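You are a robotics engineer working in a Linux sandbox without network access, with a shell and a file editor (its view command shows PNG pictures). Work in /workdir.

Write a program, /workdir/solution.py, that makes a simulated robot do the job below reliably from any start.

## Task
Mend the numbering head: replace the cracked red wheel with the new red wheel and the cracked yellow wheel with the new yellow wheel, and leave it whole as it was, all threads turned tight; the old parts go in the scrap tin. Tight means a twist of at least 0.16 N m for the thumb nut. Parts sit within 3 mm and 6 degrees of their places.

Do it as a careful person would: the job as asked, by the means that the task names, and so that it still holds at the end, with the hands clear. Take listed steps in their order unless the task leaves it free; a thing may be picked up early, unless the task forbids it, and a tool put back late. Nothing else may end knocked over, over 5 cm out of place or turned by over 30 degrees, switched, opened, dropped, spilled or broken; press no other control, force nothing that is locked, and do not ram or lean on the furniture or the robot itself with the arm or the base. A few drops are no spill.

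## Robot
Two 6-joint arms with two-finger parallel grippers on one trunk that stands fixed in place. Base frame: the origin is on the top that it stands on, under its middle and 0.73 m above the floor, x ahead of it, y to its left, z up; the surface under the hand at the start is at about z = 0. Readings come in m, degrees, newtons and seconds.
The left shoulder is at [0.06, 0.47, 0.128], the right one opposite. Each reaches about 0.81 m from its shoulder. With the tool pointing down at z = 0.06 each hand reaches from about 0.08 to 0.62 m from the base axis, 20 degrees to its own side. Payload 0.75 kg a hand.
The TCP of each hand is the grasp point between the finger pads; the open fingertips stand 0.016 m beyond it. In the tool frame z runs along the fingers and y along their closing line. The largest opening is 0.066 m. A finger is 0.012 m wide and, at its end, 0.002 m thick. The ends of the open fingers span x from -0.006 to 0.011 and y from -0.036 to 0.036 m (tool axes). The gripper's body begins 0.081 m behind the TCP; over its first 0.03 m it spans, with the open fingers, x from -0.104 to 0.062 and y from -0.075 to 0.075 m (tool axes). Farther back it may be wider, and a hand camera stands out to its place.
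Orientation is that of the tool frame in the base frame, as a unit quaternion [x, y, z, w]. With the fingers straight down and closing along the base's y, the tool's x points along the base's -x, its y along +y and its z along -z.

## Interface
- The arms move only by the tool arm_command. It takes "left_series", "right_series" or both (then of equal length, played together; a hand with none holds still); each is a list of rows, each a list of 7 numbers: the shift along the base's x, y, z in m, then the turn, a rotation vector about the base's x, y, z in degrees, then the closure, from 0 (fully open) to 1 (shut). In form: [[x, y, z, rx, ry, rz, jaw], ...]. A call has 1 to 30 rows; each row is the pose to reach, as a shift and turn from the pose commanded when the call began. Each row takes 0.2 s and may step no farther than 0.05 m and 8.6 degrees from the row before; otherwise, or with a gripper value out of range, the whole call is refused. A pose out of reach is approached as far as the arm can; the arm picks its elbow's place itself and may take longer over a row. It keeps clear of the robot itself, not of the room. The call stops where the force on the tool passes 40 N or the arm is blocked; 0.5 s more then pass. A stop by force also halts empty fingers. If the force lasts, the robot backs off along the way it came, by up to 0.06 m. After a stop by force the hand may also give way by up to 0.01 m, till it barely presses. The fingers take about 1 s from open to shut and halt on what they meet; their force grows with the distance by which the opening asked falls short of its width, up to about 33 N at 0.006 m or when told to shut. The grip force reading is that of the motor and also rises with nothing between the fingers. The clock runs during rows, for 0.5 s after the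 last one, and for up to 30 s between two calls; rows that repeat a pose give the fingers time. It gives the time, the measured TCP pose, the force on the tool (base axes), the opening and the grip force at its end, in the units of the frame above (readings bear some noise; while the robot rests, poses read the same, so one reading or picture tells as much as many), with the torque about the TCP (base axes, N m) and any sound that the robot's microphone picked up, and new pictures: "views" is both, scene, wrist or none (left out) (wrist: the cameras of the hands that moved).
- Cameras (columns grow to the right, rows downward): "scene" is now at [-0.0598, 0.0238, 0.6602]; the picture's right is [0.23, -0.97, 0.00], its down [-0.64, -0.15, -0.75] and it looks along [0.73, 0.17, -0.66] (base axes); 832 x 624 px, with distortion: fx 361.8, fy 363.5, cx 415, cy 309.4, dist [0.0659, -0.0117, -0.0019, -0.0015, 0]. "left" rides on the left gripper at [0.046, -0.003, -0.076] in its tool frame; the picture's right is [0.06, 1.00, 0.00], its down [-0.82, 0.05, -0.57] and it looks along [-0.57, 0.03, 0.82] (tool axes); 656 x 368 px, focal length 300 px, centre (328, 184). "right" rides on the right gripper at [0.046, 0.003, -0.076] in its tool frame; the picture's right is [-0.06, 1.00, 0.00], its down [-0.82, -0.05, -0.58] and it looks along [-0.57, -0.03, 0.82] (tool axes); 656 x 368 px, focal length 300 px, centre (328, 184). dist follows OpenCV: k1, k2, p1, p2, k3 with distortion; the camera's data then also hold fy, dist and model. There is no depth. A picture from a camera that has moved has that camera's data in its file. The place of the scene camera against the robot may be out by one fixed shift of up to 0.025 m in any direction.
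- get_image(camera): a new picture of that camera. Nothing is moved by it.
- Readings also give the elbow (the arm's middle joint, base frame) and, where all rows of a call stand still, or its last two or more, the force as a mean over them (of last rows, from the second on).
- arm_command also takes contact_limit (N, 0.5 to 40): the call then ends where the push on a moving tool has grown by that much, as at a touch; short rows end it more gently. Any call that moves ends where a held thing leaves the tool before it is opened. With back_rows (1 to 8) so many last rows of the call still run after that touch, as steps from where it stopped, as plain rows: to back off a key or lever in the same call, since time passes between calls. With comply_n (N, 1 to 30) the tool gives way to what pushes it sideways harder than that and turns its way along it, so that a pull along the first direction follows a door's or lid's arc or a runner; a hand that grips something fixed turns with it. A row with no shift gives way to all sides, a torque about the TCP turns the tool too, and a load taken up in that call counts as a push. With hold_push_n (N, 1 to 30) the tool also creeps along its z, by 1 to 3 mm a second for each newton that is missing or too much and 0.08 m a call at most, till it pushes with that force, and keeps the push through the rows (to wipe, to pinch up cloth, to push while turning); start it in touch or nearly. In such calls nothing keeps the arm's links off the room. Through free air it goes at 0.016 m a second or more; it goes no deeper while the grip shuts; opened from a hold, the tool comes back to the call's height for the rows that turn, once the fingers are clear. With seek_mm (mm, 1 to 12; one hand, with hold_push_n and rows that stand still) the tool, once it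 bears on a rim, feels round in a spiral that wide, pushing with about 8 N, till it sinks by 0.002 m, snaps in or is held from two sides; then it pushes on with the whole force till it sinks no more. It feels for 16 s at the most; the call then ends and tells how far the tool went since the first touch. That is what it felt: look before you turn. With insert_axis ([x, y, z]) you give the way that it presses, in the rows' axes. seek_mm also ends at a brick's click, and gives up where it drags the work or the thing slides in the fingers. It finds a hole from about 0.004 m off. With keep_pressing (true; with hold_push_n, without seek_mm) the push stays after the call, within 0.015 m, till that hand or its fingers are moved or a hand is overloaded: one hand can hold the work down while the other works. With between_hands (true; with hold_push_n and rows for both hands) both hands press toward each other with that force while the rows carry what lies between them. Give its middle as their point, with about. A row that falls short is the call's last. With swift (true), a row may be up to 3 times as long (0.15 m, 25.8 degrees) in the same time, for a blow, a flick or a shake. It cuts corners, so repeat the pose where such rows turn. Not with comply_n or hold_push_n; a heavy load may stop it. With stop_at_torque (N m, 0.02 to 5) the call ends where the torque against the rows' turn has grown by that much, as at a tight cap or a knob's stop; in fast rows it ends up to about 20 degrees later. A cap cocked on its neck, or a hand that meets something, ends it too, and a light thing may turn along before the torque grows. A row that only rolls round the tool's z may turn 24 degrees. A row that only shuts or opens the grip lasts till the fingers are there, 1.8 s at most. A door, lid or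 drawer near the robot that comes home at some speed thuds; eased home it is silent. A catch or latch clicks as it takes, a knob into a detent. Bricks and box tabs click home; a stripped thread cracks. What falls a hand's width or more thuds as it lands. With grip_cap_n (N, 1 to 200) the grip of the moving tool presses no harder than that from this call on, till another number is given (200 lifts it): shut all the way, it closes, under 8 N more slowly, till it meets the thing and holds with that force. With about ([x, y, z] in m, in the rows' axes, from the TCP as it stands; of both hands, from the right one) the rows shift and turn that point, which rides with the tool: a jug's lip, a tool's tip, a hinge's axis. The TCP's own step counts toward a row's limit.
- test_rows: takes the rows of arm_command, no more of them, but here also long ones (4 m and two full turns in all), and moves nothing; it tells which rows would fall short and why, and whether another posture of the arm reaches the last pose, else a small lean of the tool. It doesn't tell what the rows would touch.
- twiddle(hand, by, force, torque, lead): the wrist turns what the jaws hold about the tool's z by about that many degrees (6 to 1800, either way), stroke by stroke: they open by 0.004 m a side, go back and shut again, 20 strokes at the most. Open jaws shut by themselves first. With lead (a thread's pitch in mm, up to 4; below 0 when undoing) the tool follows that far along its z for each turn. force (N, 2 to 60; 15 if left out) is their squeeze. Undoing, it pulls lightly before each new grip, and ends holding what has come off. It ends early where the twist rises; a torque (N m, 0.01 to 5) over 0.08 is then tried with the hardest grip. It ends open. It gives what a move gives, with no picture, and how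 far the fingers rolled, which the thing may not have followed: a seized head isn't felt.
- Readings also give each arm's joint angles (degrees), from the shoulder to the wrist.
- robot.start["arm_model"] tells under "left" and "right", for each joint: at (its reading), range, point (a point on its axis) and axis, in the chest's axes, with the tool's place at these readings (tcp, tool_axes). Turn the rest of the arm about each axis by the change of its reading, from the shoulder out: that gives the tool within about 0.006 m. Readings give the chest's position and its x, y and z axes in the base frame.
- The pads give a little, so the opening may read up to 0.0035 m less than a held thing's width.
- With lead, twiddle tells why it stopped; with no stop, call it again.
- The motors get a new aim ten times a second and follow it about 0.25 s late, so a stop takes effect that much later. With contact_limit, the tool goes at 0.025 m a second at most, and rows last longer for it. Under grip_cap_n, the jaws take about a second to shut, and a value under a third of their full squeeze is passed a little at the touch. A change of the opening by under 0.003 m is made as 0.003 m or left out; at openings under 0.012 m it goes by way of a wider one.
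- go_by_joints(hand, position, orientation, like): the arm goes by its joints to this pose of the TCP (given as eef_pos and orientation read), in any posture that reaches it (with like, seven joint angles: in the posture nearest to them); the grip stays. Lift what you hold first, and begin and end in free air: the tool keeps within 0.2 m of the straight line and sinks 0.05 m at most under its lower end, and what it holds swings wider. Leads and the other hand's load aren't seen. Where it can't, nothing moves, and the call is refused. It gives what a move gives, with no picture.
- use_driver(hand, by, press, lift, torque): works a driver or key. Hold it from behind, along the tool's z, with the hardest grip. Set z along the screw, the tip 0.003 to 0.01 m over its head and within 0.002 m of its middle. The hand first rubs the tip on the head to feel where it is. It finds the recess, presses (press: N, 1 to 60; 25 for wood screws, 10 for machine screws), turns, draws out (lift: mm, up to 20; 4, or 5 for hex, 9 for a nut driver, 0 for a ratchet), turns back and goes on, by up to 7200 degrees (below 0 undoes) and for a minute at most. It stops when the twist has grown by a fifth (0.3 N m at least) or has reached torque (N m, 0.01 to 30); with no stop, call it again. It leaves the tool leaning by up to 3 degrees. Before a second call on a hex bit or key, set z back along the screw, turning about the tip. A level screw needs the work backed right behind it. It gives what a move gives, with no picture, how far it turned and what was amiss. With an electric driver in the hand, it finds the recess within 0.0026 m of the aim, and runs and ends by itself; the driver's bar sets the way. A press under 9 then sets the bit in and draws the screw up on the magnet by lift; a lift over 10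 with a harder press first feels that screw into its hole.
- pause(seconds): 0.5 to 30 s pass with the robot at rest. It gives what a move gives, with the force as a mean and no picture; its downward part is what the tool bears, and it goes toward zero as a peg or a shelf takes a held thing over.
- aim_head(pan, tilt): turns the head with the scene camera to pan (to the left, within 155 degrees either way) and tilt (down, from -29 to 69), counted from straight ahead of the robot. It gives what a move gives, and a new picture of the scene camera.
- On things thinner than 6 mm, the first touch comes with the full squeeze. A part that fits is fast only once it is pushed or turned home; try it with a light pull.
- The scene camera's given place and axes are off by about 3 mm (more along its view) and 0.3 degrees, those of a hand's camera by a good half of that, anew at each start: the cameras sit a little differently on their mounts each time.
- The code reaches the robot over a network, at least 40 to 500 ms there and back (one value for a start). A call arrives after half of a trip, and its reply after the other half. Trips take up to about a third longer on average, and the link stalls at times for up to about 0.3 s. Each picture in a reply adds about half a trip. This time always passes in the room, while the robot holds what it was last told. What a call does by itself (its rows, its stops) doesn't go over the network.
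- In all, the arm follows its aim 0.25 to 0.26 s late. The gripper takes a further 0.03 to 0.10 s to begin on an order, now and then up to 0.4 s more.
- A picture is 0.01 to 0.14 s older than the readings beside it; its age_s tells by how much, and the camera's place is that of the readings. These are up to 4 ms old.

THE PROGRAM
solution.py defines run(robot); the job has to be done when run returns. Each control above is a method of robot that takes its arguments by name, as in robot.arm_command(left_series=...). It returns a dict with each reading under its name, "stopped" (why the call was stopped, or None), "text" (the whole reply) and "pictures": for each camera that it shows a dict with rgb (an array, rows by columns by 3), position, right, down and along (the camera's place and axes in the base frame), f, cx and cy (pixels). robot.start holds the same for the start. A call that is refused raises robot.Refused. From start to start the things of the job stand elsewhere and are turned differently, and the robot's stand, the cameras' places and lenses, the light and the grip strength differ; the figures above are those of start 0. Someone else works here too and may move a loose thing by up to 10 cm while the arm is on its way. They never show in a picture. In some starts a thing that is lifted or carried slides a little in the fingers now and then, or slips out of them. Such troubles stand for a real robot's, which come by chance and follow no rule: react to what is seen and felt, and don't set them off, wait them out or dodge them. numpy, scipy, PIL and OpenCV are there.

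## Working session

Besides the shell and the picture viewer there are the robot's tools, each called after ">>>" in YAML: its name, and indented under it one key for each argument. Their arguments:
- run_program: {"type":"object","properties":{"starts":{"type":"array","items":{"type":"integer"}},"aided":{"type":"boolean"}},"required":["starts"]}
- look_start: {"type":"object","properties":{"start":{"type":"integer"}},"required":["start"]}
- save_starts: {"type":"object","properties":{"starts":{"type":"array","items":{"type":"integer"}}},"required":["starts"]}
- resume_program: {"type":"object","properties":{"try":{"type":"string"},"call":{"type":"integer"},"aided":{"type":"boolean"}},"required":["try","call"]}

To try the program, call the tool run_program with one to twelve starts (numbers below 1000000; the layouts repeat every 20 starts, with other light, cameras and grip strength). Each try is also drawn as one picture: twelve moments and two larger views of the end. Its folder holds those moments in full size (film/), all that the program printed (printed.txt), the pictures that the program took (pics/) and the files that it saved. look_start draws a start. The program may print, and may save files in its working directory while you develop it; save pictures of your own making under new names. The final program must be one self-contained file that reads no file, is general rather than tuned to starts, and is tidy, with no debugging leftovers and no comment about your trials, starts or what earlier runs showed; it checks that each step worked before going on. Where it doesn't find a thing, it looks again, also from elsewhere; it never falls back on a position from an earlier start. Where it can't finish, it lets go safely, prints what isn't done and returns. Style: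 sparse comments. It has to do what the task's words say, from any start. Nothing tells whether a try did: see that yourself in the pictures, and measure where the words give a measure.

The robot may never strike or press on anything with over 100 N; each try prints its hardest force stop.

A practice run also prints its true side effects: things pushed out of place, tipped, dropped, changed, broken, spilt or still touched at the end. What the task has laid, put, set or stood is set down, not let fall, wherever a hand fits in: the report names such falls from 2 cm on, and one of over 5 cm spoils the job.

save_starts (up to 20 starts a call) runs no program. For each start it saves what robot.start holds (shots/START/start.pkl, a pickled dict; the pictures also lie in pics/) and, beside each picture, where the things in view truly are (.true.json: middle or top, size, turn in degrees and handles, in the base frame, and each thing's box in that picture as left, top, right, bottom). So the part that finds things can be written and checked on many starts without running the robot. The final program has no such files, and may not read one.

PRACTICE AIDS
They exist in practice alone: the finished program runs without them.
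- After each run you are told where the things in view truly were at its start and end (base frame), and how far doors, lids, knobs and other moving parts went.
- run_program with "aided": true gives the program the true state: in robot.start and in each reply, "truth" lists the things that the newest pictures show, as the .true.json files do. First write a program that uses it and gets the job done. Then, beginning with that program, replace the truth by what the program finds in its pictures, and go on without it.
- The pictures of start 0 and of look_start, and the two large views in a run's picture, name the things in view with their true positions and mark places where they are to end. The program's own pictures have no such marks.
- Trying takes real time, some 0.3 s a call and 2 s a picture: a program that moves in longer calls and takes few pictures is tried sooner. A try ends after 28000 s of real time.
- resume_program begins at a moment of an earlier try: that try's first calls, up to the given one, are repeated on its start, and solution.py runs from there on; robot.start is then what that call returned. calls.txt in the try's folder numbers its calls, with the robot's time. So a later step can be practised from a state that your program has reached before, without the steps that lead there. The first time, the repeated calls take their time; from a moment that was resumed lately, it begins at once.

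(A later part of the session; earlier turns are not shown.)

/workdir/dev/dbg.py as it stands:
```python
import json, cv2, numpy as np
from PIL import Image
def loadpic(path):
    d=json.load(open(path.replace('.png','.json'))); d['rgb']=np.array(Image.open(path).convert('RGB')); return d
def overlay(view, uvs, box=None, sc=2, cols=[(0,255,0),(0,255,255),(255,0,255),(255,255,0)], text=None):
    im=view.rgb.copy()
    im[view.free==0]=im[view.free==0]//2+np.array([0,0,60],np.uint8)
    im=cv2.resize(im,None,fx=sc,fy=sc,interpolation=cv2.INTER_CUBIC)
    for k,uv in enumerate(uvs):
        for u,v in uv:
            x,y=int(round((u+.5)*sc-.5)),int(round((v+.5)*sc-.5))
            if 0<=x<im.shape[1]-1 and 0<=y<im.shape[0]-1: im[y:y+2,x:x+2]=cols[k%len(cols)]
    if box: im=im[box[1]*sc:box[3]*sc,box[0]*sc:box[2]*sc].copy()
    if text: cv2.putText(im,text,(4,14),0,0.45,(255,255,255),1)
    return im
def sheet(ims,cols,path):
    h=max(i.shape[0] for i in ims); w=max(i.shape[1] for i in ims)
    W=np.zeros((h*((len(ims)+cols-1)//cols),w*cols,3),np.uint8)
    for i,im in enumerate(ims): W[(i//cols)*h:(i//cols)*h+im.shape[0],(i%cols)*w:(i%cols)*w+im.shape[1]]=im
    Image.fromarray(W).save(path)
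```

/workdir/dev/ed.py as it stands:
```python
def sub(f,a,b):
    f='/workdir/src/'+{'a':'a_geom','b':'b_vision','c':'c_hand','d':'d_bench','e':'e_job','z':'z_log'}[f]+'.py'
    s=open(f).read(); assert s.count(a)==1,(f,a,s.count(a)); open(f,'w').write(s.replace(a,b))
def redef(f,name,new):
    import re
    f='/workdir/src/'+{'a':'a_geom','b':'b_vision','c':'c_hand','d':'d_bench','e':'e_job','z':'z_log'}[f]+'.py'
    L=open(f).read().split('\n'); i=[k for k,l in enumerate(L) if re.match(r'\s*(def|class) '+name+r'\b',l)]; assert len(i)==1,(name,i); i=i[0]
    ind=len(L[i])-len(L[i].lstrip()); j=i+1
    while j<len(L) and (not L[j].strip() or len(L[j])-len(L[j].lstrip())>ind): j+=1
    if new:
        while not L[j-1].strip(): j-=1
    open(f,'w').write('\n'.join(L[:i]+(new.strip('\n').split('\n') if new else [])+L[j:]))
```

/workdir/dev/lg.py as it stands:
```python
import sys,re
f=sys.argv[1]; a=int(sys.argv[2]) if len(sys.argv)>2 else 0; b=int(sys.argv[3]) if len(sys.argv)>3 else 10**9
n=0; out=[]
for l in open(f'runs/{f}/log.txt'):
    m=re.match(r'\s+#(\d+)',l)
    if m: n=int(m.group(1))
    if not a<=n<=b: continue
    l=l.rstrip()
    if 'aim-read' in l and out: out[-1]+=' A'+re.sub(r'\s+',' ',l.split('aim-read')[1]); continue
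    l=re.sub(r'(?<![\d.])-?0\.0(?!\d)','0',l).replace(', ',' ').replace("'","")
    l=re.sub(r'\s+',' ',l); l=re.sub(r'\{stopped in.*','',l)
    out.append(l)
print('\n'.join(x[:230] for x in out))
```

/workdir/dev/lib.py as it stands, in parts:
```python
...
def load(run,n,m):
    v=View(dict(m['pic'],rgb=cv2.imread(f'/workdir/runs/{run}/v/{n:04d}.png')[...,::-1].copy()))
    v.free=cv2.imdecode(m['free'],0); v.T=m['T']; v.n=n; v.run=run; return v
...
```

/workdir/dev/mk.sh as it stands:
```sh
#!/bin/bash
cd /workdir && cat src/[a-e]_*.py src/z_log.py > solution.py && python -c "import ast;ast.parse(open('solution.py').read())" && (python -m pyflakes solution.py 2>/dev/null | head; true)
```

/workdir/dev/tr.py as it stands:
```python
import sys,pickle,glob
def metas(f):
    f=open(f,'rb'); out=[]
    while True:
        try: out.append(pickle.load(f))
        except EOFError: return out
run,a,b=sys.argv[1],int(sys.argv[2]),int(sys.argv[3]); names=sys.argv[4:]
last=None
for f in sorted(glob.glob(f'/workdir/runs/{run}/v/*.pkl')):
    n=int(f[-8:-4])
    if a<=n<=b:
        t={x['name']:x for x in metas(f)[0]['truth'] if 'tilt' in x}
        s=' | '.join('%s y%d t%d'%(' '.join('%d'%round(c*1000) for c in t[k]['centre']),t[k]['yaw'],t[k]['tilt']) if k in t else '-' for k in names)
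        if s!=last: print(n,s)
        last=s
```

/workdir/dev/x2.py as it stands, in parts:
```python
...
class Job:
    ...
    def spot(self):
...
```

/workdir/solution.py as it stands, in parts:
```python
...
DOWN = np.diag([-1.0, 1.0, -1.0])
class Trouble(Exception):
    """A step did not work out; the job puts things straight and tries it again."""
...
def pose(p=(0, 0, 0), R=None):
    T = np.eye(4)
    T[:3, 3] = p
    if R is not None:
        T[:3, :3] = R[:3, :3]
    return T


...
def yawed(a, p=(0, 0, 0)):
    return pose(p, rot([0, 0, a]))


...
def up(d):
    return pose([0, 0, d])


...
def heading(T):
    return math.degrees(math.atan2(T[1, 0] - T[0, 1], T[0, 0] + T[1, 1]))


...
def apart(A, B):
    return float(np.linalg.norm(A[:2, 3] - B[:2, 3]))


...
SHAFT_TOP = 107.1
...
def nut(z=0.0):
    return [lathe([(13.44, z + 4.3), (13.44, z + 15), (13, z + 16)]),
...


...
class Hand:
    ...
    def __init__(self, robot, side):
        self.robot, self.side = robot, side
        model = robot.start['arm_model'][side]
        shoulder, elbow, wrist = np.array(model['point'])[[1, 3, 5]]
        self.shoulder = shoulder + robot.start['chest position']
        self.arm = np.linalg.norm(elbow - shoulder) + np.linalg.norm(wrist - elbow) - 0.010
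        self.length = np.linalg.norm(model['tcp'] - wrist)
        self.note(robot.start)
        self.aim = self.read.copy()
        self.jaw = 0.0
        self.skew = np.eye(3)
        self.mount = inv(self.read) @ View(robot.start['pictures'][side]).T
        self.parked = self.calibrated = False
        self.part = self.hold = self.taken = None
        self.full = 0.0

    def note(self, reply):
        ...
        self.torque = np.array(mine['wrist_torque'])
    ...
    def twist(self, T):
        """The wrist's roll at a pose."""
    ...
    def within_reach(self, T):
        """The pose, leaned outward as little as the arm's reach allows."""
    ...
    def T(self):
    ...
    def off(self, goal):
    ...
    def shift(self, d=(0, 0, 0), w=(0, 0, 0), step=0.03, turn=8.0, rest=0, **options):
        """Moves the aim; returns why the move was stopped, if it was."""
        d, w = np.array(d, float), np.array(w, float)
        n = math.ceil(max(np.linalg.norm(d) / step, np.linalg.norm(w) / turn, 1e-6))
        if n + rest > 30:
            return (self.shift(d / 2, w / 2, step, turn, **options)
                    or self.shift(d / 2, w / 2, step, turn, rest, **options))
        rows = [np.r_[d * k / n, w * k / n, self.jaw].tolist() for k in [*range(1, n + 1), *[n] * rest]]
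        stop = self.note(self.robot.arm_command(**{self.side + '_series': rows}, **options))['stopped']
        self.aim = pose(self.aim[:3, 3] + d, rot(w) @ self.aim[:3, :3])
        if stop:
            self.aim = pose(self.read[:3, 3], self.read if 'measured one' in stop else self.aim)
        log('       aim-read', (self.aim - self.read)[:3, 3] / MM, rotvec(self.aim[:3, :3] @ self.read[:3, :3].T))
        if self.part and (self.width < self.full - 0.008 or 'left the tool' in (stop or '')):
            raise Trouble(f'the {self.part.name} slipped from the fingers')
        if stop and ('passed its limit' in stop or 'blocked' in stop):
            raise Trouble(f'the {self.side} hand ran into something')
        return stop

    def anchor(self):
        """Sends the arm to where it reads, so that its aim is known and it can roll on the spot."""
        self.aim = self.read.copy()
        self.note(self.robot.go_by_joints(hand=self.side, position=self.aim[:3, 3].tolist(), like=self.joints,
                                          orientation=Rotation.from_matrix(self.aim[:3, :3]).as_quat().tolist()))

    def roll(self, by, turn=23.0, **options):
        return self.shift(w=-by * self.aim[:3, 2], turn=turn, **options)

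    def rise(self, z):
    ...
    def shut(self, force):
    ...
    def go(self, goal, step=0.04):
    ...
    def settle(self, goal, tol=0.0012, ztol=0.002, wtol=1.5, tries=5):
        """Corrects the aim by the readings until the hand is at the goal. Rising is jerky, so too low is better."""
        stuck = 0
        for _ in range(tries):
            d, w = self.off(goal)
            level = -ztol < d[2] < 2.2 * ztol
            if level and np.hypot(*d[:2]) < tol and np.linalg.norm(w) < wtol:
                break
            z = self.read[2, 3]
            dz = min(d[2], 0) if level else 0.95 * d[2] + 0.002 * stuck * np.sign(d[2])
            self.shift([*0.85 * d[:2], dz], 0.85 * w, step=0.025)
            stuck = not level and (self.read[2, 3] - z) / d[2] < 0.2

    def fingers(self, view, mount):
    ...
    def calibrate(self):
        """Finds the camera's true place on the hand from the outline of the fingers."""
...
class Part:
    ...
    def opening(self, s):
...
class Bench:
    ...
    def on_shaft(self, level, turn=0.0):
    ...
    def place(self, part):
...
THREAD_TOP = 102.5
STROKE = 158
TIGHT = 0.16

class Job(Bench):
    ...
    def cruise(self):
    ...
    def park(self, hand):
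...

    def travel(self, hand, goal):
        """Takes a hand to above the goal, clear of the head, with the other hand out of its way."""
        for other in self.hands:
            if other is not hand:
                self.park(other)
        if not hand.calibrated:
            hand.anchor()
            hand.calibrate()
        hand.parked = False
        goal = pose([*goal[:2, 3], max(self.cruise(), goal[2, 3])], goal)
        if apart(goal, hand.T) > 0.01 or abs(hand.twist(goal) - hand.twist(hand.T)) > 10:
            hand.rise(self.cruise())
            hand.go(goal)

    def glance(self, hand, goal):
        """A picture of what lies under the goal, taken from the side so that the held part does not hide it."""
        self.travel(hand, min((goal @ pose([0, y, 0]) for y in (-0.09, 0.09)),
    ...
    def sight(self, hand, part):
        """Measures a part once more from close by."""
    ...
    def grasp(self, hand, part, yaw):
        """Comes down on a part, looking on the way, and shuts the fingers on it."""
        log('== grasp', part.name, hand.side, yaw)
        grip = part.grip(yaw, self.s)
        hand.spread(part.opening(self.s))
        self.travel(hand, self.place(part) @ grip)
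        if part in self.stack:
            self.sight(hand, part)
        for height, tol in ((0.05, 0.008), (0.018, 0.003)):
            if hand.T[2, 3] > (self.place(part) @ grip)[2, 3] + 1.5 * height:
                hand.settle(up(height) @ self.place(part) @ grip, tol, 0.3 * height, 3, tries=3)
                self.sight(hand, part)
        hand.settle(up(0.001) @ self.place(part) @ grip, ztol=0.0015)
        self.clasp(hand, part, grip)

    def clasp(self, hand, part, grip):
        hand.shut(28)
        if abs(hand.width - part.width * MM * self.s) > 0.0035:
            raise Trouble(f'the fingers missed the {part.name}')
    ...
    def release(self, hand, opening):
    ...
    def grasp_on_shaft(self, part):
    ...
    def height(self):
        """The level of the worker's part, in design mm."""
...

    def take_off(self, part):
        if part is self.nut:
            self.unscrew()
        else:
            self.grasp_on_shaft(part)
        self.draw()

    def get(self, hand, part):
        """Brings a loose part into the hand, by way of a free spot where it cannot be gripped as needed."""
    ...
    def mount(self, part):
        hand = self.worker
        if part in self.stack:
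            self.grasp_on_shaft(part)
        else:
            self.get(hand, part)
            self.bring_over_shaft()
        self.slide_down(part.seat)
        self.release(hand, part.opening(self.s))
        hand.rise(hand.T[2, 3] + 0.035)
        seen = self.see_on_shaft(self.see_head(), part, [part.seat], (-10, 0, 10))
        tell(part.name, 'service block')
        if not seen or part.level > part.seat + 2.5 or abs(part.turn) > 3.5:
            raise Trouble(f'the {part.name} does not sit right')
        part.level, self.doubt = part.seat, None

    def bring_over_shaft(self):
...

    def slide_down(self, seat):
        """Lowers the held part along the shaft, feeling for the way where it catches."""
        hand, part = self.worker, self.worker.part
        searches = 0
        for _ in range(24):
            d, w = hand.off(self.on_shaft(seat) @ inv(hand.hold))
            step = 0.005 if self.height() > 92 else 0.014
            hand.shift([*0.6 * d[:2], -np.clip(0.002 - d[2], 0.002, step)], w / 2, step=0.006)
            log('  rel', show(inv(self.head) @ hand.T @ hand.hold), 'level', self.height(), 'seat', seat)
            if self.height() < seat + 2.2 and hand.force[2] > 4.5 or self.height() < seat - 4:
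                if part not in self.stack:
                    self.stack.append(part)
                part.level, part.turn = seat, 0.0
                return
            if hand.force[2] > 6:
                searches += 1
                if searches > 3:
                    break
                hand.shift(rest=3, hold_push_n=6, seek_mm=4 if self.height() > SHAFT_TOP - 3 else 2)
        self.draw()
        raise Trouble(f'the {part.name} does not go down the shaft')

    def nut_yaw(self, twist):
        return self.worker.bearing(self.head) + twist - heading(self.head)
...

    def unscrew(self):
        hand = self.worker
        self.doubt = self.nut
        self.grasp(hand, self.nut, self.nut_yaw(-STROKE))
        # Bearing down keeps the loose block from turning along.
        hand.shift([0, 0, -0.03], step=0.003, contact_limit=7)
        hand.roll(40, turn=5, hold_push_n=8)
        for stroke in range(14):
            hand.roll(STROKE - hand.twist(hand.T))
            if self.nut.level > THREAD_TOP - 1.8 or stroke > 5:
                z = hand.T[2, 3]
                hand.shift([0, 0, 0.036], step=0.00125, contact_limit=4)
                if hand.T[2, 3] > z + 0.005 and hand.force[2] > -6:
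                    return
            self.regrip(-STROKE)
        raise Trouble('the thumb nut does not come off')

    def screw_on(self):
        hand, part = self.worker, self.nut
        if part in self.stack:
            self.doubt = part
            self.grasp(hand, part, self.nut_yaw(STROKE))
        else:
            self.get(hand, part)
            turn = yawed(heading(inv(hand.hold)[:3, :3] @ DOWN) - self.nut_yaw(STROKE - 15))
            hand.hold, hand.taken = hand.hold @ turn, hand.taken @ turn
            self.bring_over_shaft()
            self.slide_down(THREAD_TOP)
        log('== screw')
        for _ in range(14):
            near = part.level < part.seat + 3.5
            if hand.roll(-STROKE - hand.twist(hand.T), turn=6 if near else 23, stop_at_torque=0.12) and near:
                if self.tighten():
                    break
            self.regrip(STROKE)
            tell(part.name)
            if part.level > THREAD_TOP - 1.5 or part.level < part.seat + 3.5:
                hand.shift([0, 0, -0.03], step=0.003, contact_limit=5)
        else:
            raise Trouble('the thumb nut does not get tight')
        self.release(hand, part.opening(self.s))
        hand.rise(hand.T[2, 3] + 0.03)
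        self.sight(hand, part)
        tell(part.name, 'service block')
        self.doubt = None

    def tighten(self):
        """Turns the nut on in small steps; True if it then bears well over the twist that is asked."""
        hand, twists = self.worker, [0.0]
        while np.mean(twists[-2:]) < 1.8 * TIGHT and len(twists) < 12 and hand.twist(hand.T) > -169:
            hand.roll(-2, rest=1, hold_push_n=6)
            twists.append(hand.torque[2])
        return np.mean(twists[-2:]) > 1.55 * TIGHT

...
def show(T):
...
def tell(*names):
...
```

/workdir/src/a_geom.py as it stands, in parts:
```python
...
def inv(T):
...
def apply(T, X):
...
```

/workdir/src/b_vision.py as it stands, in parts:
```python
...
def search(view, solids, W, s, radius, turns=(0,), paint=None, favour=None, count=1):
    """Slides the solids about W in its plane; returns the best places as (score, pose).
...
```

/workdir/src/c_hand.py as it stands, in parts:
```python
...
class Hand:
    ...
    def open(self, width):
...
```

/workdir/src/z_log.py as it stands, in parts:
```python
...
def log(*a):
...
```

```bash
cd /workdir && cat dev/vs.py dev/lib.py; grep -h 'seek_mm' runs/01[45]*/log.txt | cut -c1-520 | sed -n '1,3p'; for d in runs/01[45]*; do echo $d $(grep -B2 'seek_mm' $d/log.txt | grep -o 'level [0-9.]* seat [0-9.]*' | tr '\n' ';'); done
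```

```text
import sys,pickle,cv2,numpy as np
sys.path.insert(0,'/workdir/dev')
from dbg import sheet
def metas(run,n):
    f=open(f'/workdir/runs/{run}/v/{n:04d}.pkl','rb'); out=[]
    while True:
        try: out.append(pickle.load(f))
        except EOFError: return out
def draw(run,n,box=None,sc=2):
    im=cv2.imread(f'/workdir/runs/{run}/v/{n:04d}.png')[...,::-1]
    im=(255*(im/255)**0.75).astype(np.uint8)
    im=cv2.resize(im,None,fx=sc,fy=sc,interpolation=cv2.INTER_CUBIC)
    txt=f'{run} {n}'
    for k,m in enumerate(metas(run,n)):
        if 'q' in m: txt+=' q%.2f'%m['q']
        for u,v in m.get('uv',[]):
            x,y=int(round((u+.5)*sc-.5)),int(round((v+.5)*sc-.5))
            if 0<=x<im.shape[1]-1 and 0<=y<im.shape[0]-1: im[y:y+(2 if sc>1 else 1),x:x+(2 if sc>1 else 1)]=[(0,255,0),(0,255,255),(255,0,255),(255,255,0)][k%4]
    if box: im=im[int(box[1]*sc):int(box[3]*sc),int(box[0]*sc):int(box[2]*sc)].copy()
    cv2.putText(im,txt,(4,14),0,0.45,(255,255,255),1)
    return im
if __name__=='__main__':
    sc=float(sys.argv[1]); cols=int(sys.argv[2]); box=None if sys.argv[3]=='-' else list(map(int,sys.argv[3].split(',')))
    ims=[]
    for a in sys.argv[4:]:
        if a.isdigit(): ims.append(draw(run,int(a),box,sc))
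        else: run=a
    sheet(ims,cols,'/workdir/pics/m.png')
import sys,pickle,glob,json,os,time
sys.path.insert(0,'/workdir/dev')
from dbg import sheet
for _f in sorted(glob.glob('/workdir/src/[a-y]_*.py')): exec(compile(open(_f).read(),_f,'exec'))
np.set_printoptions(precision=2,suppress=True,linewidth=200)
def log(*a): pass
def trace(*a,**k): pass
def keep(*a,**k): pass
def tell(*a): pass
def show(T): return None if T is None else [round(float(v),1) for v in (*T[:3,3]*1000,*np.degrees(T[:2,2]),heading(T if T[2,2]>0 else T[:3,:3]@DOWN))]
def metas(run,n):
    f=open(f'/workdir/runs/{run}/v/{n:04d}.pkl','rb'); out=[]
    while True:
        try: out.append(pickle.load(f))
        except EOFError: return out
def load(run,n,m):
    v=View(dict(m['pic'],rgb=cv2.imread(f'/workdir/runs/{run}/v/{n:04d}.png')[...,::-1].copy()))
    v.free=cv2.imdecode(m['free'],0); v.T=m['T']; v.n=n; v.run=run; return v
def records(pat):
    for d in sorted(glob.glob('/workdir/runs/'+pat)):
        run=os.path.basename(d)
        for f in sorted(glob.glob(d+'/v/*.pkl')):
            n=int(f[-8:-4])
            for m in metas(run,n): yield run,n,m
def truth(run): return pickle.load(open(f'/workdir/runs/{run}/truth.pkl','rb'))
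def things(k,c='scene'): return {t['name']:t for t in json.load(open(f'/workdir/shots/{k}/pics/000_{c}.true.json'))['things'] if 'tilt' in t}
def draw(v,items=(),text='',sc=1,box=None):
    im=cv2.resize((255*(v.rgb/255)**0.75).astype(np.uint8),None,fx=sc,fy=sc,interpolation=cv2.INTER_CUBIC)
    for k,it in enumerate(items):
        uv=it if isinstance(it,np.ndarray) else outline(v,*it)[1]
        for u,w in uv[v.is_free(uv)]:
            x,y=int(round((u+.5)*sc-.5)),int(round((w+.5)*sc-.5)); d=2 if sc>1 else 1
            im[y:y+d,x:x+d]=[(0,255,0),(0,255,255),(255,0,255),(255,255,0)][k%4]
    if box is not None:
        b=(np.array(box)*sc).astype(int).clip(0); im=im[b[1]:b[3],b[0]:b[2]].copy()
    cv2.putText(im,text,(4,14),0,0.45,(255,255,255),1); return im
def save(ims,cols): sheet(ims,cols,'/workdir/pics/m.png')
  #325 475 L ('4r', [0.0, 0.0, 0.0, 0.0, 0.0, 0.0]) > p [326.3, 73.3, 120.2] z [-2.6, -2.7] y-98.5 F [-0.4, 1.1, 5.8] T-0.04 w37.8/23 {'hold_push_n': 6, 'seek_mm': 4} stopped in row 4 (left hand): it sank and bears again, or is held from two sides; the commanded pose is now the measured one {'the left tool went since the first touch': [-0.0011, 0.0002, -0.0104]}
  #364 527 L ('4r', [0.0, 0.0, 0.0, 0.0, 0.0, 0.0]) > p [325.9, 73.7, 119.9] z [-1.8, -2.6] y-98.6 F [-0.0, -0.1, 6.3] T-0.02 w37.8/22 {'hold_push_n': 6, 'seek_mm': 4} stopped in row 4 (left hand): it sank and bears again, or is held from two sides; the commanded pose is now the measured one {'the left tool went since the first touch': [-0.0012, 0.0, -0.0102]}
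  #422 603 L ('4r', [0.0, 0.0, 0.0, 0.0, 0.0, 0.0]) > p [326.2, 71.0, 122.0] z [-2.1, -2.2] y-61.5 F [-0.3, 0.5, 5.0] T-0.01 w37.8/22 {'hold_push_n': 6, 'seek_mm': 4} stopped in row 4 (left hand): it sank and bears again, or is held from two sides; the commanded pose is now the measured one {'the left tool went since the first touch': [-0.0006, 0.0011, -0.0102]}
runs/014_start0
runs/014_start1
runs/014_start2 level 107.515 seat 44.0;level 107.908 seat 58.0;level 109.503 seat 72.0;level 98.499 seat 72.0;level 86.174 seat 72.0;level 94.601 seat 85.3;
runs/014_start3
runs/015_start0
runs/015_start1 level 95.867 seat 44.0;level 95.767 seat 44.0;level 95.867 seat 44.0;level 94.86 seat 44.0;level 95.138 seat 58.0;level 104.77 seat 72.0;
runs/015_start3 level 96.509 seat 58.0;level 96.066 seat 72.0;level 94.433 seat 85.3;
runs/015_start4 level 95.428 seat 44.0;level 96.011 seat 58.0;level 96.012 seat 58.0;level 107.133 seat 72.0;level 96.246 seat 72.0;level 96.148 seat 72.0;
runs/015_start5 level 97.38 seat 44.0;level 96.388 seat 58.0;level 97.226 seat 72.0;level 106.883 seat 102.5;
runs/015_start6 level 97.996 seat 44.0;level 95.801 seat 58.0;level 95.694 seat 58.0;level 95.69 seat 72.0;
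runs/015_start7 level 106.692 seat 44.0;level 96.069 seat 44.0;level 106.743 seat 58.0;level 95.35 seat 72.0;level 95.349 seat 72.0;level 95.349 seat 72.0;level 105.815 seat 72.0;level 95.52 seat 72.0;level 106.347 seat 102.5;
runs/015_start8 level 96.914 seat 44.0;level 95.894 seat 58.0;level 96.027 seat 72.0;level 105.705 seat 85.3;level 94.589 seat 85.3;
```

```bash
cd /workdir && python - <<'E'
import cv2,numpy as np,pickle
exec(open('dev/lib.py').read())
out=[]
for run,n in (('015_start1',228),('015_start7',275)):
    f=open(f'runs/{run}/v/{n:04d}.pkl','rb'); ms=[]
    while True:
        try: ms.append(pickle.load(f))
        except EOFError: break
    m=[x for x in ms if x['name']=='head'][0]
    X=apply(inv(m['T'])@m['W'],np.array([[0,0,0.08]])*m['s'])[0]
    u,v=(300*X[:2]/X[2]+[328,184]).astype(int)
    im=cv2.imread(f'runs/{run}/v/{n:04d}.png'); im=cv2.copyMakeBorder(im,100,100,100,100,0)
    out.append(cv2.resize(im[v+50:v+150,u+30:u+170],None,fx=5,fy=5,interpolation=cv2.INTER_CUBIC))
cv2.imwrite('pics/m.png',np.hstack(out))
E
```

```text
(no output)
```

View /workdir/pics/m.png

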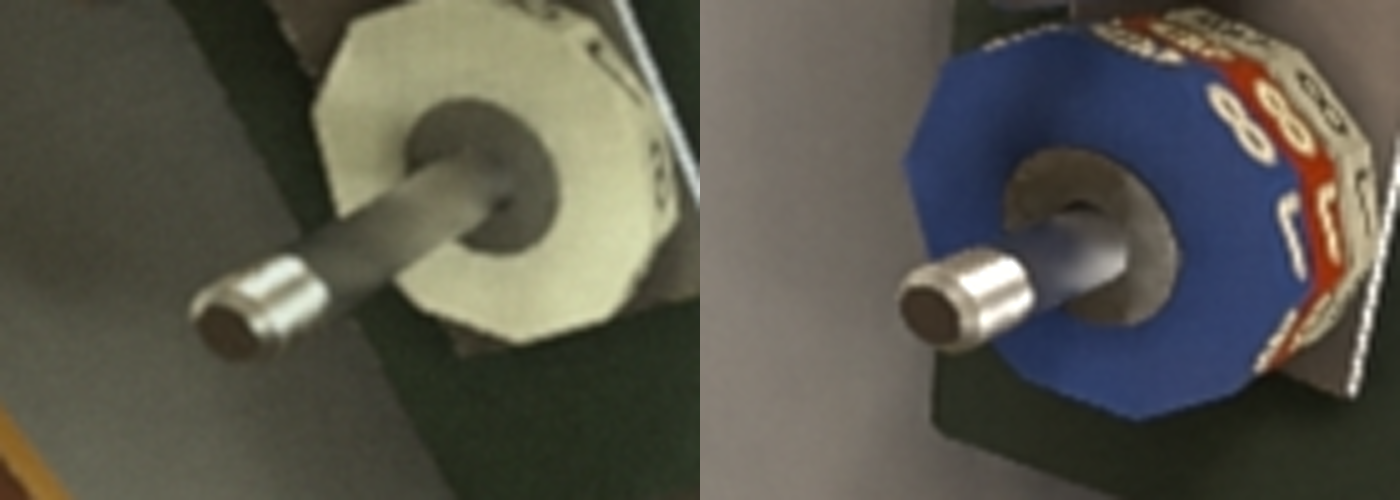

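```bash
cd /workdir && python dev/lg.py 015_start6 163 178 | cut -c1-200; python dev/lg.py 015_start6 189 199 | cut -c1-170; python dev/tr.py 015_start6 155 215 'service block' 'cracked red wheel'
```

```text
 #163 219 L (2r [0.5 -2.8 -48.6 0.6 1.5 -1.8]) > p [351.8 189.4 135.1] z [-0.9 -4.5] y71.9 F [-0.1 -0.1 1.3] T0.01 w57.7/0 A [-0.23 -0.1 -1.66] [-0.22 -0.15 -0.64]
 see 164 head q0.79 [349.3 191.9 11.2 0 0.1 -89.3]
 head [349.2 192.0 11.2 0 0 -89.3] skew [ 4.4 1.24 -0.01]
 see 164 cracked red wheel q0.75 [349.0 191.7 54.8 -0.1 -0.1 -89.0]
 on shaft cracked red wheel 46.074 0.29 0.409
 #165 220 L (2r [-2.2 2.2 -40.2 0.4 1.2 0.9]) > p [347.9 190.1 94.3] z [-2.2 -3.9] y72.6 F [1.5 -0.8 0.7] T0.03 w57.7/0 A [ 1.47 1.43 -1.02] [-0.4 -0.41 -0.33]
 see 166 head q0.75 [349.9 192.8 9.7 -0.1 -0.2 -88.2]
 head [349.8 192.4 9.7 0 0 -88.2] skew [ 4.24 1.17 -0.01]
 see 166 cracked red wheel q0.73 [349.7 192.1 53.6 -0.2 0 -89.7]
 on shaft cracked red wheel 46.415 -1.462 0.358
 #167 222 L (1r [1.6 2.0 -18.7 0 -0.1 -0.2]) > p [349.6 191.7 75.1] z [-2.2 -4.0] y72.4 F [-0.7 -0.8 1.1] T0.00 w57.7/0 A [ 1.39 1.81 -0.56] [-0.26 -0.45 -0.35]
 #168 223 L (2r [0 0 0 0 0 0]) > p [349.7 191.5 74.2] z [-2.1 -4.3] y72.2 F [0 -0.8 1.3] T-0.02 w38.6/25 {grip_cap_n: 28} A [1.29 2.01 0.34] [-0.01 -0.4 -0.2 ]
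 taken [1.1 0 -20.6 -0.4 0 -162.0]
 #169 225 L (9r [0 0 35.0 0 0 0]) > p [350.0 191.2 78.1] z [-2.3 -3.9] y72.1 F [1.7 -0.8 -0.7] T-0.03 w38.6/26 {contact_limit: 7} stopped in row 5 (left hand): the force on the tool changed by as much
 #170 226 L (9r [-0.1 0.1 35.0 0 0 0]) > p [350.4 190.9 81.8] z [-2.5 -3.7] y72.1 F [-0.2 0.4 0.3] T-0.01 w38.6/25 {contact_limit: 7} stopped in row 4 (left hand): the force on the tool changed by as 
 #171 228 L (9r [-0.3 0.3 35.0 0 0 0]) > p [350.3 190.7 82.6] z [-2.6 -3.6] y72.1 F [0.9 -0.9 -0.8] T0.01 w38.6/26 {contact_limit: 7} stopped in row 4 (left hand): the force on the tool changed by as 
 #172 229 L (9r [-0.3 0.4 35.0 0 0 0]) > p [350.3 190.7 82.5] z [-2.6 -3.6] y72.1 F [0.2 0.3 -0.5] T0.03 w38.6/25 {contact_limit: 7} stopped in row 4 (left hand): the force on the tool changed by as m
 #173 230 L (9r [-0.3 0.4 35.0 0 0 0]) > p [350.1 190.6 85.5] z [-2.8 -3.6] y71.9 F [1.4 0.1 0.3] T0.05 w38.6/25 {contact_limit: 7} stopped in row 5 (left hand): the force on the tool changed by as mu
 #174 232 L (9r [-0.2 0.5 35.0 0 0 0]) > p [350.1 190.7 86.8] z [-2.7 -3.8] y72.1 F [-0.6 0.1 1.6] T0.03 w38.6/25 {contact_limit: 7} stopped in row 4 (left hand): the force on the tool changed by as m
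 #175 233 L (9r [-0.2 0.4 35.0 0 0 0]) > p [350.1 190.8 88.1] z [-2.9 -3.6] y71.9 F [-0.3 -1.6 -0.4] T-0.04 w38.6/25 {contact_limit: 7} stopped in row 4 (left hand): the force on the tool changed by a
 #176 235 L (9r [-0.2 0.4 35.0 0 0 0]) > p [350.3 190.8 88.8] z [-2.7 -3.7] y71.8 F [0.8 0.2 -0.1] T0.01 w38.6/25 {contact_limit: 7} stopped in row 4 (left hand): the force on the tool changed by as m
TROUBLE the cracked red wheel sticks on the shaft
 #177 236 L (1r [0 0 0 0 0 0]) > p [350.0 191.8 86.6] z [-2.7 -3.7] y71.9 F [1.4 -1.3 0.4] T-0.01 w50.7/0 A [ 0.3 -1. 2.2] [-0.58 -0.95 0.15]
 #178 237 L (4r [0 0 96.1 0 0 0]) > p [349.1 192.5 175.0] z [-3.6 -3.0] y71.9 F [-0.8 -0.4 -1.9] T-0.06 w50.7/0 A [ 1.2 -1.7 9.86] [-1.21 -1.84 0.2 ]
 #189 246 L (1r [2.1 1.3 -19.6 -0.1 0 1.4]) > p [349.5 193.4 75.2] z [-2.2 -4.9] y-74.7 F [0.2 -0.4 0.2] T-0.03 w57.7/0 A [ 0.05 -0.11 -4.2 ] [-0.54 -0.62 0.32]
 #190 247 L (2r [0 0 0 0 0 0]) > p [350.3 193.8 73.8] z [-2.0 -5.3] y-74.3 F [0.6 -0.6 0.5] T-0.01 w38.6/26 {grip_cap_n: 28} A [-0.75 -0.51 -2.8 ] [-0.16 -0.51 -0.1 ]
 taken [-0.5 0 -19.9 0.4 0 -18.0]
 #191 249 L (9r [0 0 35.0 0 0 0]) > p [350.9 193.8 77.2] z [-2.3 -5.0] y-74.4 F [0.5 0.2 0.5] T-0.04 w38.6/25 {contact_limit: 7} stopped in row 4 (left hand): the force o
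 #192 250 L (9r [-0.3 0 35.0 0 0 0]) > p [350.6 194.0 78.2] z [-2.4 -4.8] y-74.5 F [1.5 -1.4 0] T-0.01 w38.6/26 {contact_limit: 7} stopped in row 4 (left hand): the force
 #193 252 L (9r [-0.2 -0.1 35.0 0 0 0]) > p [350.8 193.5 80.9] z [-2.5 -4.8] y-74.2 F [1.4 -0.6 0.6] T0.02 w38.6/26 {contact_limit: 7} stopped in row 4 (left hand): the f
 #194 253 L (9r [-0.3 0.1 35.0 0 0 0]) > p [350.6 193.6 82.0] z [-2.5 -4.8] y-74.2 F [0.7 0 0.3] T0.00 w38.6/25 {contact_limit: 7} stopped in row 4 (left hand): the force
 #195 254 L (9r [-0.2 0.1 35.0 0 0 0]) > p [350.3 193.8 82.4] z [-2.7 -4.7] y-74.2 F [1.8 -0.1 -0.8] T0.00 w38.6/25 {contact_limit: 7} stopped in row 4 (left hand): the f
 #196 256 L (9r [0 0 35.0 0 0 0]) > p [350.9 193.5 84.5] z [-2.5 -4.8] y-74.2 F [0.5 -0.3 0.4] T-0.04 w38.6/25 {contact_limit: 7} stopped in row 4 (left hand): the force 
 #197 257 L (9r [-0.3 0.1 35.0 0 0 0]) > p [350.4 193.9 85.4] z [-2.7 -4.7] y-74.2 F [0.5 -0.6 -0.1] T-0.03 w38.6/25 {contact_limit: 7} stopped in row 4 (left hand): the 
 #198 258 L (9r [0 0 35.0 0 0 0]) > p [350.5 193.7 85.9] z [-2.7 -4.9] y-74.2 F [1.1 -0.7 0.6] T0.00 w38.6/26 {contact_limit: 7} stopped in row 4 (left hand): the force o
TROUBLE the cracked red wheel sticks on the shaft
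 #199 259 L (1r [0 0 0 0 0 0]) > p [350.2 195.1 85.2] z [-2.7 -4.5] y-74.3 F [1.3 -1.0 0.5] T-0.02 w50.7/0 A [ 0.3 -1.4 0.7] [-1.06 -1.12 -0.06]
162 354 194 58 y-91 t0 | 354 195 55 y-92 t0
181 354 194 58 y-91 t0 | 354 194 55 y-95 t0
203 354 195 58 y-91 t0 | 354 195 55 y-95 t0
```

```bash
cd /workdir && python dev/lg.py 015_start6 246 251 | cut -c1-170; python dev/tr.py 015_start6 240 262 'red wheel';  python dev/lg.py 015_start8 247 252 | cut -c1-170; python dev/tr.py 015_start8 240 262 'yellow wheel'
```

```text
 #246 310 L (2r [0.6 0.5 -41.4 0.2 1.4 1.4]) > p [363.3 327.0 52.1] z [0.2 -5.0] y-146.7 F [0.5 0.6 0.9] T-0.04 w57.7/0 A [ -1.7 2.59 -13.36] [ 0.07 -0.31 0.82]
 see 247 red wheel q0.79 [354.7 322.0 10.6 0.5 -1.4 51.6]
 crack 0
 #248 311 L (1r [-7.3 -4.3 -19.5 -0.1 0.2 0.3]) > p [357.2 325.1 32.7] z [0 -5.3] y-145.8 F [0 0.7 0.6] T-0.05 w57.7/0 A [ -2.85 0.15 -13.46] [ 0.25 -0.45 0.18]
 #249 312 L (1r [-2.1 -2.7 -1.1 0.1 0 -0.5]) > p [354.6 321.7 30.7] z [0.1 -5.2] y-146.2 F [-0.1 -0.8 1.0] T-0.06 w57.7/0 A [ -2.32 0.82 -12.59] [ 0.3 -0.26 0.14]
 #250 314 L (2r [0 0 0 0 0 0]) > p [353.4 321.3 28.7] z [-0.2 -5.1] y-146.0 F [0.3 0 0.5] T-0.04 w0/26 {grip_cap_n: 28} A [ -1.12 1.22 -10.59] [ 0.18 -0.67 -0.09]
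TROUBLE the fingers missed the red wheel
 #251 316 L (1r [0 0 0 0 0 0]) > p [353.3 321.4 28.7] z [-0.2 -5.1] y-146.1 F [0.3 0 0.3] T0.01 w50.3/0 A [ -1.02 1.12 -10.59] [ 0.18 -0.66 0.05]
240 365 329 14 y49 t0
247 350 320 14 y49 t0
254 302 290 14 y46 t0
 #247 324 L (2r [1.6 0.4 -46.9 0 0.7 1.0]) > p [436.4 452.9 52.6] z [-2.4 -4.8] y75.7 F [0.2 -0.4 0.4] T0.02 w59.8/0 A [ 0.29 0.93 -4.86] [0.57 0.57 0.14]
 see 248 yellow wheel q0.77 [433.9 459.9 11.4 -0.7 0.2 58.6]
 crack 0
 #249 324 L (1r [-2.2 6.0 -19.2 0 0.4 0.8]) > p [435.0 457.5 32.6] z [-2.8 -4.7] y76.6 F [1.1 -0.3 0.6] T0.00 w59.8/0 A [-0.52 2.33 -4.07] [0.52 0.44 0.03]
 #250 325 L (1r [-1.0 2.1 -0.2 -0.1 -0.1 0]) > p [434.3 459.1 31.8] z [-2.8 -4.7] y76.7 F [0.2 0.3 0.7] T-0.01 w59.8/0 A [-0.85 2.81 -3.49] [ 0.45 0.32 -0.1 ]
 #251 328 L (2r [0 0 0 0 0 0]) > p [433.8 459.4 31.4] z [-2.9 -5.0] y76.7 F [-0.1 -0.2 0.5] T0.02 w0/15 {grip_cap_n: 28} A [-0.35 2.51 -3.09] [ 0.68 0.21 -0.1 ]
TROUBLE the fingers missed the yellow wheel
 #252 329 L (1r [0 0 0 0 0 0]) > p [433.8 459.4 31.4] z [-2.9 -5.0] y76.7 F [-0.4 0 0.6] T0.04 w52.1/0 A [-0.35 2.51 -3.09] [ 0.68 0.21 -0.1 ]
242 437 455 17 y58 t0
248 407 506 17 y58 t0
255 403 512 17 y58 t0
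```

```bash
cd /workdir && python - <<'E'
import re,glob,numpy as np
for d in sorted(glob.glob('runs/01[345]*')):
    dn=[];upp=[];lat=[];g=[]
    for l in open(d+'/log.txt'):
        m=re.search(r"\('\d+r', \[([^\]]*)\]\) > p \[([^\]]*)\].* F \[([^\]]*)\] T\S+ w[\d.]+/(\d+)",l)
        if not m: continue
        r,p,F=[np.array(eval(m.group(i))) for i in (1,2,3)]; g.append(int(m.group(4)))
        if 'limit' in l or 'push' in l: continue
        if p[2]>140 or int(m.group(4))==0 and p[2]<100 and r[2]<-3:
            (dn if r[2]<-3 else upp if r[2]>3 else []).append(F[2]); lat.append(np.hypot(*F[:2]))
    print(d[5:],'down',np.percentile(dn,[0,50,100]).round(1),'up',np.percentile(upp,[0,50,100]).round(1),'lat',np.percentile(lat,[50,100]).round(1),'grip',max(g))
E
```

```text
013_start12 down [-2.   0.4  1.3] up [-1.8 -0.4  1.1] lat [1.7 4. ] grip 0
013_start13 down [-1.5  0.6  2.3] up [-1.5 -1.   0.7] lat [1.3 5.2] grip 0
013_start15 down [-1.4  0.6  1.2] up [-1.9 -0.6  1.1] lat [1.3 3.3] grip 0
013_start2 down [-0.3  0.3  1.1] up [-2.4 -0.8  1.8] lat [1.6 2.9] grip 0
013_start3 down [-1.9 -0.8  1.6] up [-1.7  0.2  1.6] lat [2.3 5. ] grip 0
013_start6 down [-0.5  0.4  1.1] up [-1.5 -0.7  1.6] lat [0.9 3.2] grip 0
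014_start0 down [-2.3  0.1  1.6] up [-2.3 -1.   1.3] lat [2.4 6.5] grip 24
014_start1 down [-2.3  0.   1.5] up [-1.7 -0.8  1.4] lat [2.  5.3] grip 23
014_start2 down [-2.3  0.4  2.2] up [-2.5 -1.1  1.8] lat [1.7 5.9] grip 26
014_start3 down [-2.1 -0.2  2.1] up [-2.7 -1.2  1.6] lat [2.5 5.8] grip 24
015_start0 down [-2.3  0.4  1.9] up [-2.8 -0.2  2.1] lat [4.  6.1] grip 26
015_start1 down [-2.   0.5  1.9] up [-2.7 -1.2  1.9] lat [1.1 5.9] grip 27
015_start3 down [-2.3  0.4  1.5] up [-2.5 -1.2  1.6] lat [2.1 5.6] grip 27
015_start4 down [-2.   0.5  2. ] up [-2.7 -1.2  1.5] lat [1.3 5.1] grip 27
015_start5 down [-2.   0.4  2. ] up [-2.3 -1.3  1.3] lat [1.4 5.2] grip 27
015_start6 down [-2.3  0.4  1.7] up [-2.2 -1.2  1.7] lat [1.1 6.2] grip 26
015_start7 down [-2.4  0.3  2.2] up [-2.7 -1.3  1.4] lat [1.  5.4] grip 27
015_start8 down [-1.7  0.4  1.8] up [-2.6 -1.2  1. ] lat [0.9 4.7] grip 27
```

```bash
cd /workdir && for k in 1 3 4 5 6 7 8; do echo "start $k:" $(sed -n '/== screw/,$p' runs/015_start$k/log.txt | grep -E 'hold_push_n|stop_at_torque' | sed -E "s/.* y(-?[0-9.]+) F \[[^]]*\] T(\S+) w([0-9.]+).*\{'(h|s).*/\4\1:\2/" | tail -22 | tr '\n' ' '); done; grep -h -o "'sound[^}]*" runs/01[45]*/log.txt | sort | uniq -c; grep -h -o "{'[a-z ,]*':" runs/01[45]*/log.txt | sort | uniq -c
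```

```text
start 1: s153.9:0.04 s154.1:0.04 s153.9:0.04 s153.2:0.06 s-49.3:0.04 s152.3:0.04 s-49.2:0.07 s152.5:0.05 s-47.3:-0.08 h-47.9:0.15 h-50.3:0.21 h-52.5:0.26 h-54.3:0.28 h-56.2:0.27 h-58.2:0.33
start 3: s-97.4:0.07 s-97.5:0.06 s-96.9:0.03 s-96.9:0.05 s-96.7:0.05 s60.3:0.07 s-97.5:0.06 s60.6:0.03 s-35.9:-0.22 h-36.4:0.17 h-38.1:0.21 h-40.2:0.22 h-42.2:0.30 h-44.0:0.30
start 4: s152.2:0.05 s151.9:0.04 s152.2:0.01 s152.2:0.04 s-49.9:0.06 s152.5:0.06 s-49.8:0.07 s-152.5:-0.28 h-152.6:0.28 h-154.7:0.30
start 5: h93.7:0.16 h91.6:0.19 h89.5:0.14 h87.2:0.02 h85.6:0.10 h83.4:0.08 h81.6:0.07 s100.1:-0.08 h99.4:0.23 h97.4:0.22 h95.4:0.29 h93.5:0.27 h90.8:0.06 h88.5:0.05 h86.7:0.10 h84.5:0.06 h82.7:0.11 h80.7:0.23 h78.9:0.18 s103.1:-0.14 h102.8:0.30 h100.8:0.31
start 6: s158.5:0.05 s159.0:0.06 s158.9:0.08 s158.8:0.08 s-43.3:0.07 s158.2:0.09 s-43.0:0.05 s158.3:0.05 s85.5:-0.17 h84.6:0.16 h82.9:0.23 h81.1:0.27 h79.2:0.22 h77.1:0.30 h74.9:0.23 h73.0:0.32 h70.9:0.30
start 7: s160.1:0.08 s159.8:0.07 s159.5:0.06 s160.1:0.06 s160.7:0.09 s-42.6:0.09 s160.2:0.05 s-41.6:0.02 s160.3:0.07 s-42.8:0.03 s-80.3:-0.22 h-81.2:0.10 h-83.4:0.14 h-85.1:0.18 h-87.0:0.09 h-89.4:0.10 h-91.4:0.04 h-93.6:0.07 h-95.4:0.07 h-97.3:0.23 h-99.2:0.24 h-101.0:0.27
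start 8: s158.2:0.05 s157.9:0.09 s157.9:0.08 s158.5:0.07 s158.2:0.06 s-44.5:0.03 s157.6:0.11 s-43.8:0.07 s158.1:0.05 s-12.4:-0.18 h-13.3:0.22 h-15.6:0.20 h-17.4:0.22 h-19.2:0.29 h-20.8:0.26 h-23.1:0.29 h-25.0:0.32
      3 {'heard':
     22 {'left hand out of reach, approached as far as the arm can':
      8 {'right hand out of reach, approached as far as the arm can':
     40 {'the left tool went since the first touch':
      3 {'the right tool went since the first touch':
```

```bash
cd /workdir && grep -o "#[0-9]* .*'heard'.*" runs/01[45]*/log.txt | sed -E 's/> p.*w[0-9.]+\/[0-9]+//' | cut -c1-260
python - <<'E'
exec(open('dev/ed.py').read())
sub('c',"""        self.parked = self.calibrated = False
""","""        self.parked = self.calibrated = self.anchored = False
""")
sub('c',"""        stop = self.note(self.robot.arm_command(**{self.side + '_series': rows}, **options))['stopped']
""","""        reply = self.note(self.robot.arm_command(**{self.side + '_series': rows}, **options))
        stop = reply['stopped']
        self.anchored &= not any('out of reach' in key for key in reply)
""")
redef('c','anchor','''
    def anchor(self):
        """Sends the arm to about where it reads, so that its aim is known and it can roll on the spot."""
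        aim = self.within_reach(up(0.008) @ self.read)
        self.note(self.robot.go_by_joints(hand=self.side, position=aim[:3, 3].tolist(), like=self.joints,
                                          orientation=Rotation.from_matrix(aim[:3, :3]).as_quat().tolist()))
        self.aim, self.anchored = aim, True
''')
sub('c',"""            stuck = not level and (self.read[2, 3] - z) / d[2] < 0.2
""","""            if self.force[2] > 10:
                raise Trouble(f'something is in the way of the {self.side} hand')
            stuck = not level and (self.read[2, 3] - z) / d[2] < 0.2
""")
redef('e','travel','''
    def travel(self, hand, goal):
        """Takes a hand to above the goal, clear of the head, with the other hand out of its way."""
        for other in self.hands:
            if other is not hand:
                self.park(other)
        hand.parked = False
        goal = pose([*goal[:2, 3], max(self.cruise(), goal[2, 3])], goal)
        if apart(goal, hand.T) > 0.01 or abs(hand.twist(goal) - hand.twist(hand.T)) > 10:
            hand.rise(self.cruise())
            if not hand.anchored:
                hand.anchor()
            if not hand.calibrated:
                hand.calibrate()
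            hand.go(goal)
''')
sub('e',"""        hand.settle(up(0.001) @ self.place(part) @ grip, ztol=0.0015)
        self.clasp(hand, part, grip)

    def clasp(self, hand, part, grip):
        hand.shut(28)
""","""        hand.settle(up(0.001) @ self.place(part) @ grip, ztol=0.0015)
        hand.shut(40 if part is self.nut else 28)
""")
redef('e','draw','''
    def draw(self, step=0.008):
        """Draws the held part up off the shaft, too gently to lift the block; False if it holds fast."""
        hand, start = self.worker, self.height()
        line = hand.read[:2, 3].copy()
        for _ in range(30):
            if self.height() > SHAFT_TOP + 8:
                self.stack = [part for part in self.stack if part is not hand.part]
                return True
            hand.shift([*(line - hand.read[:2, 3]) / 3, step if self.height() < start + 7 else 0.014])
            if hand.force[2] < -6.5:
                hand.shift([0, 0, -step])
                break
        return False
''')
redef('e','take_off','''
    def take_off(self, part):
        if part is self.nut:
            return self.unscrew()
        self.grasp_on_shaft(part)
        if not self.draw():
            raise Trouble(f'the {part.name} sticks on the shaft')
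''')
redef('e','slide_down','''
    def slide_down(self, seat):
        """Lowers the held part along the shaft, feeling for the way where it catches."""
        hand, part = self.worker, self.worker.part
        spirals = [3, 3, 4.5, 4.5, 6]
        for _ in range(26):
            d, w = hand.off(self.on_shaft(seat) @ inv(hand.hold))
            steer = 0.6 * (self.height() > SHAFT_TOP)
            step = 0.004 if self.height() > 92 else 0.014
            hand.shift([*steer * d[:2], -np.clip(0.002 - d[2], 0.002, step)], w / 2, step=0.006)
            log('  rel', show(inv(self.head) @ hand.T @ hand.hold), 'level', self.height(), 'seat', seat)
            if self.height() < seat + 2.2 and hand.force[2] > 4.5 or self.height() < seat - 4:
                if part not in self.stack:
                    self.stack.append(part)
                part.level, part.turn = seat, 0.0
                return
            if hand.force[2] > 6:
                if not spirals:
                    break
                hand.shift(rest=3, hold_push_n=6, seek_mm=spirals.pop(0))
        self.draw()
        raise Trouble(f'the {part.name} does not go down the shaft')
''')
redef('e','regrip','''
    def grip_nut(self, twist):
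        """Takes the nut with the wrist wound up, and bears down so that the loose block stays put."""
        self.doubt = self.nut
        self.worker.rise(self.cruise())
        self.grasp(self.worker, self.nut, self.nut_yaw(twist))
        self.worker.shift(rest=7, hold_push_n=PUSH)

    def turn_nut(self, twist, **options):
        return self.worker.roll(twist - self.worker.twist(self.worker.T), hold_push_n=PUSH, **options)
''')
redef('e','unscrew','''
    def unscrew(self):
        hand, loose = self.worker, 0
        for _ in range(18):
            self.grip_nut(-STROKE)
            if not loose:
                before = hand.read
                self.turn_nut(45 - STROKE)
                loose = int(abs(hand.torque[2]) < 0.14 and apart(before, hand.read) < 0.003)
            if loose:
                self.turn_nut(STROKE)
                loose += 1
                if (self.nut.level > THREAD_TOP - 2 or loose > 6) and self.draw(0.004):
                    return
            self.release(hand, self.nut.opening(self.s))
        raise Trouble('the thumb nut does not come off')
''')
redef('e','screw_on','''
    def screw_on(self):
        hand, part = self.worker, self.nut
        if part not in self.stack:
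            self.get(hand, part)
            turn = yawed(heading(inv(hand.hold)[:3, :3] @ DOWN) - self.nut_yaw(STROKE - 15))
            hand.hold, hand.taken = hand.hold @ turn, hand.taken @ turn
            self.bring_over_shaft()
            self.slide_down(THREAD_TOP)
        log('== screw')
        for _ in range(14):
            if hand.part is None:
                self.grip_nut(STROKE)
            near = part.level < part.seat + 3.5
            tight = self.turn_nut(-STROKE, turn=6 if near else 23, stop_at_torque=0.12) and near and self.tighten()
            self.release(hand, part.opening(self.s))
            if tight:
                break
        else:
            raise Trouble('the thumb nut does not get tight')
        hand.rise(hand.T[2, 3] + 0.03)
        self.sight(hand, part)
        tell(part.name, 'service block')
        self.doubt = None
''')
sub('e',"hand.roll(-2, rest=1, hold_push_n=6)","hand.roll(-2, rest=1, hold_push_n=PUSH)")
sub('e',"STROKE = 158\n","STROKE = 156\nPUSH = 7\n")
E
dev/mk.sh; grep -n "clasp" solution.py
```

```text
runs/014_start0/log.txt:#253 343 R ('7r', [240.2, -101.8, 0.5, 1.6, 1.1, -0.2])   stopped in row 4 (right hand): the held thing left the tool; the commanded pose is now the measured one {'heard': 'thud'}
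runs/015_start5/log.txt:#352 475 L ('7r', [0.0, 0.0, 0.0, 1.7, -7.4, -139.6])   stopped in row 5 (left hand): the held thing left the tool; the commanded pose is now the measured one {'heard': 'thud'}
runs/015_start6/log.txt:#418 528 L ('12r', [0.0, 0.0, 0.0, 3.9, 20.9, 266.4])   stopped in row 12 (left hand): the held thing left the tool; the commanded pose is now the measured one {'heard': 'thud'}
```

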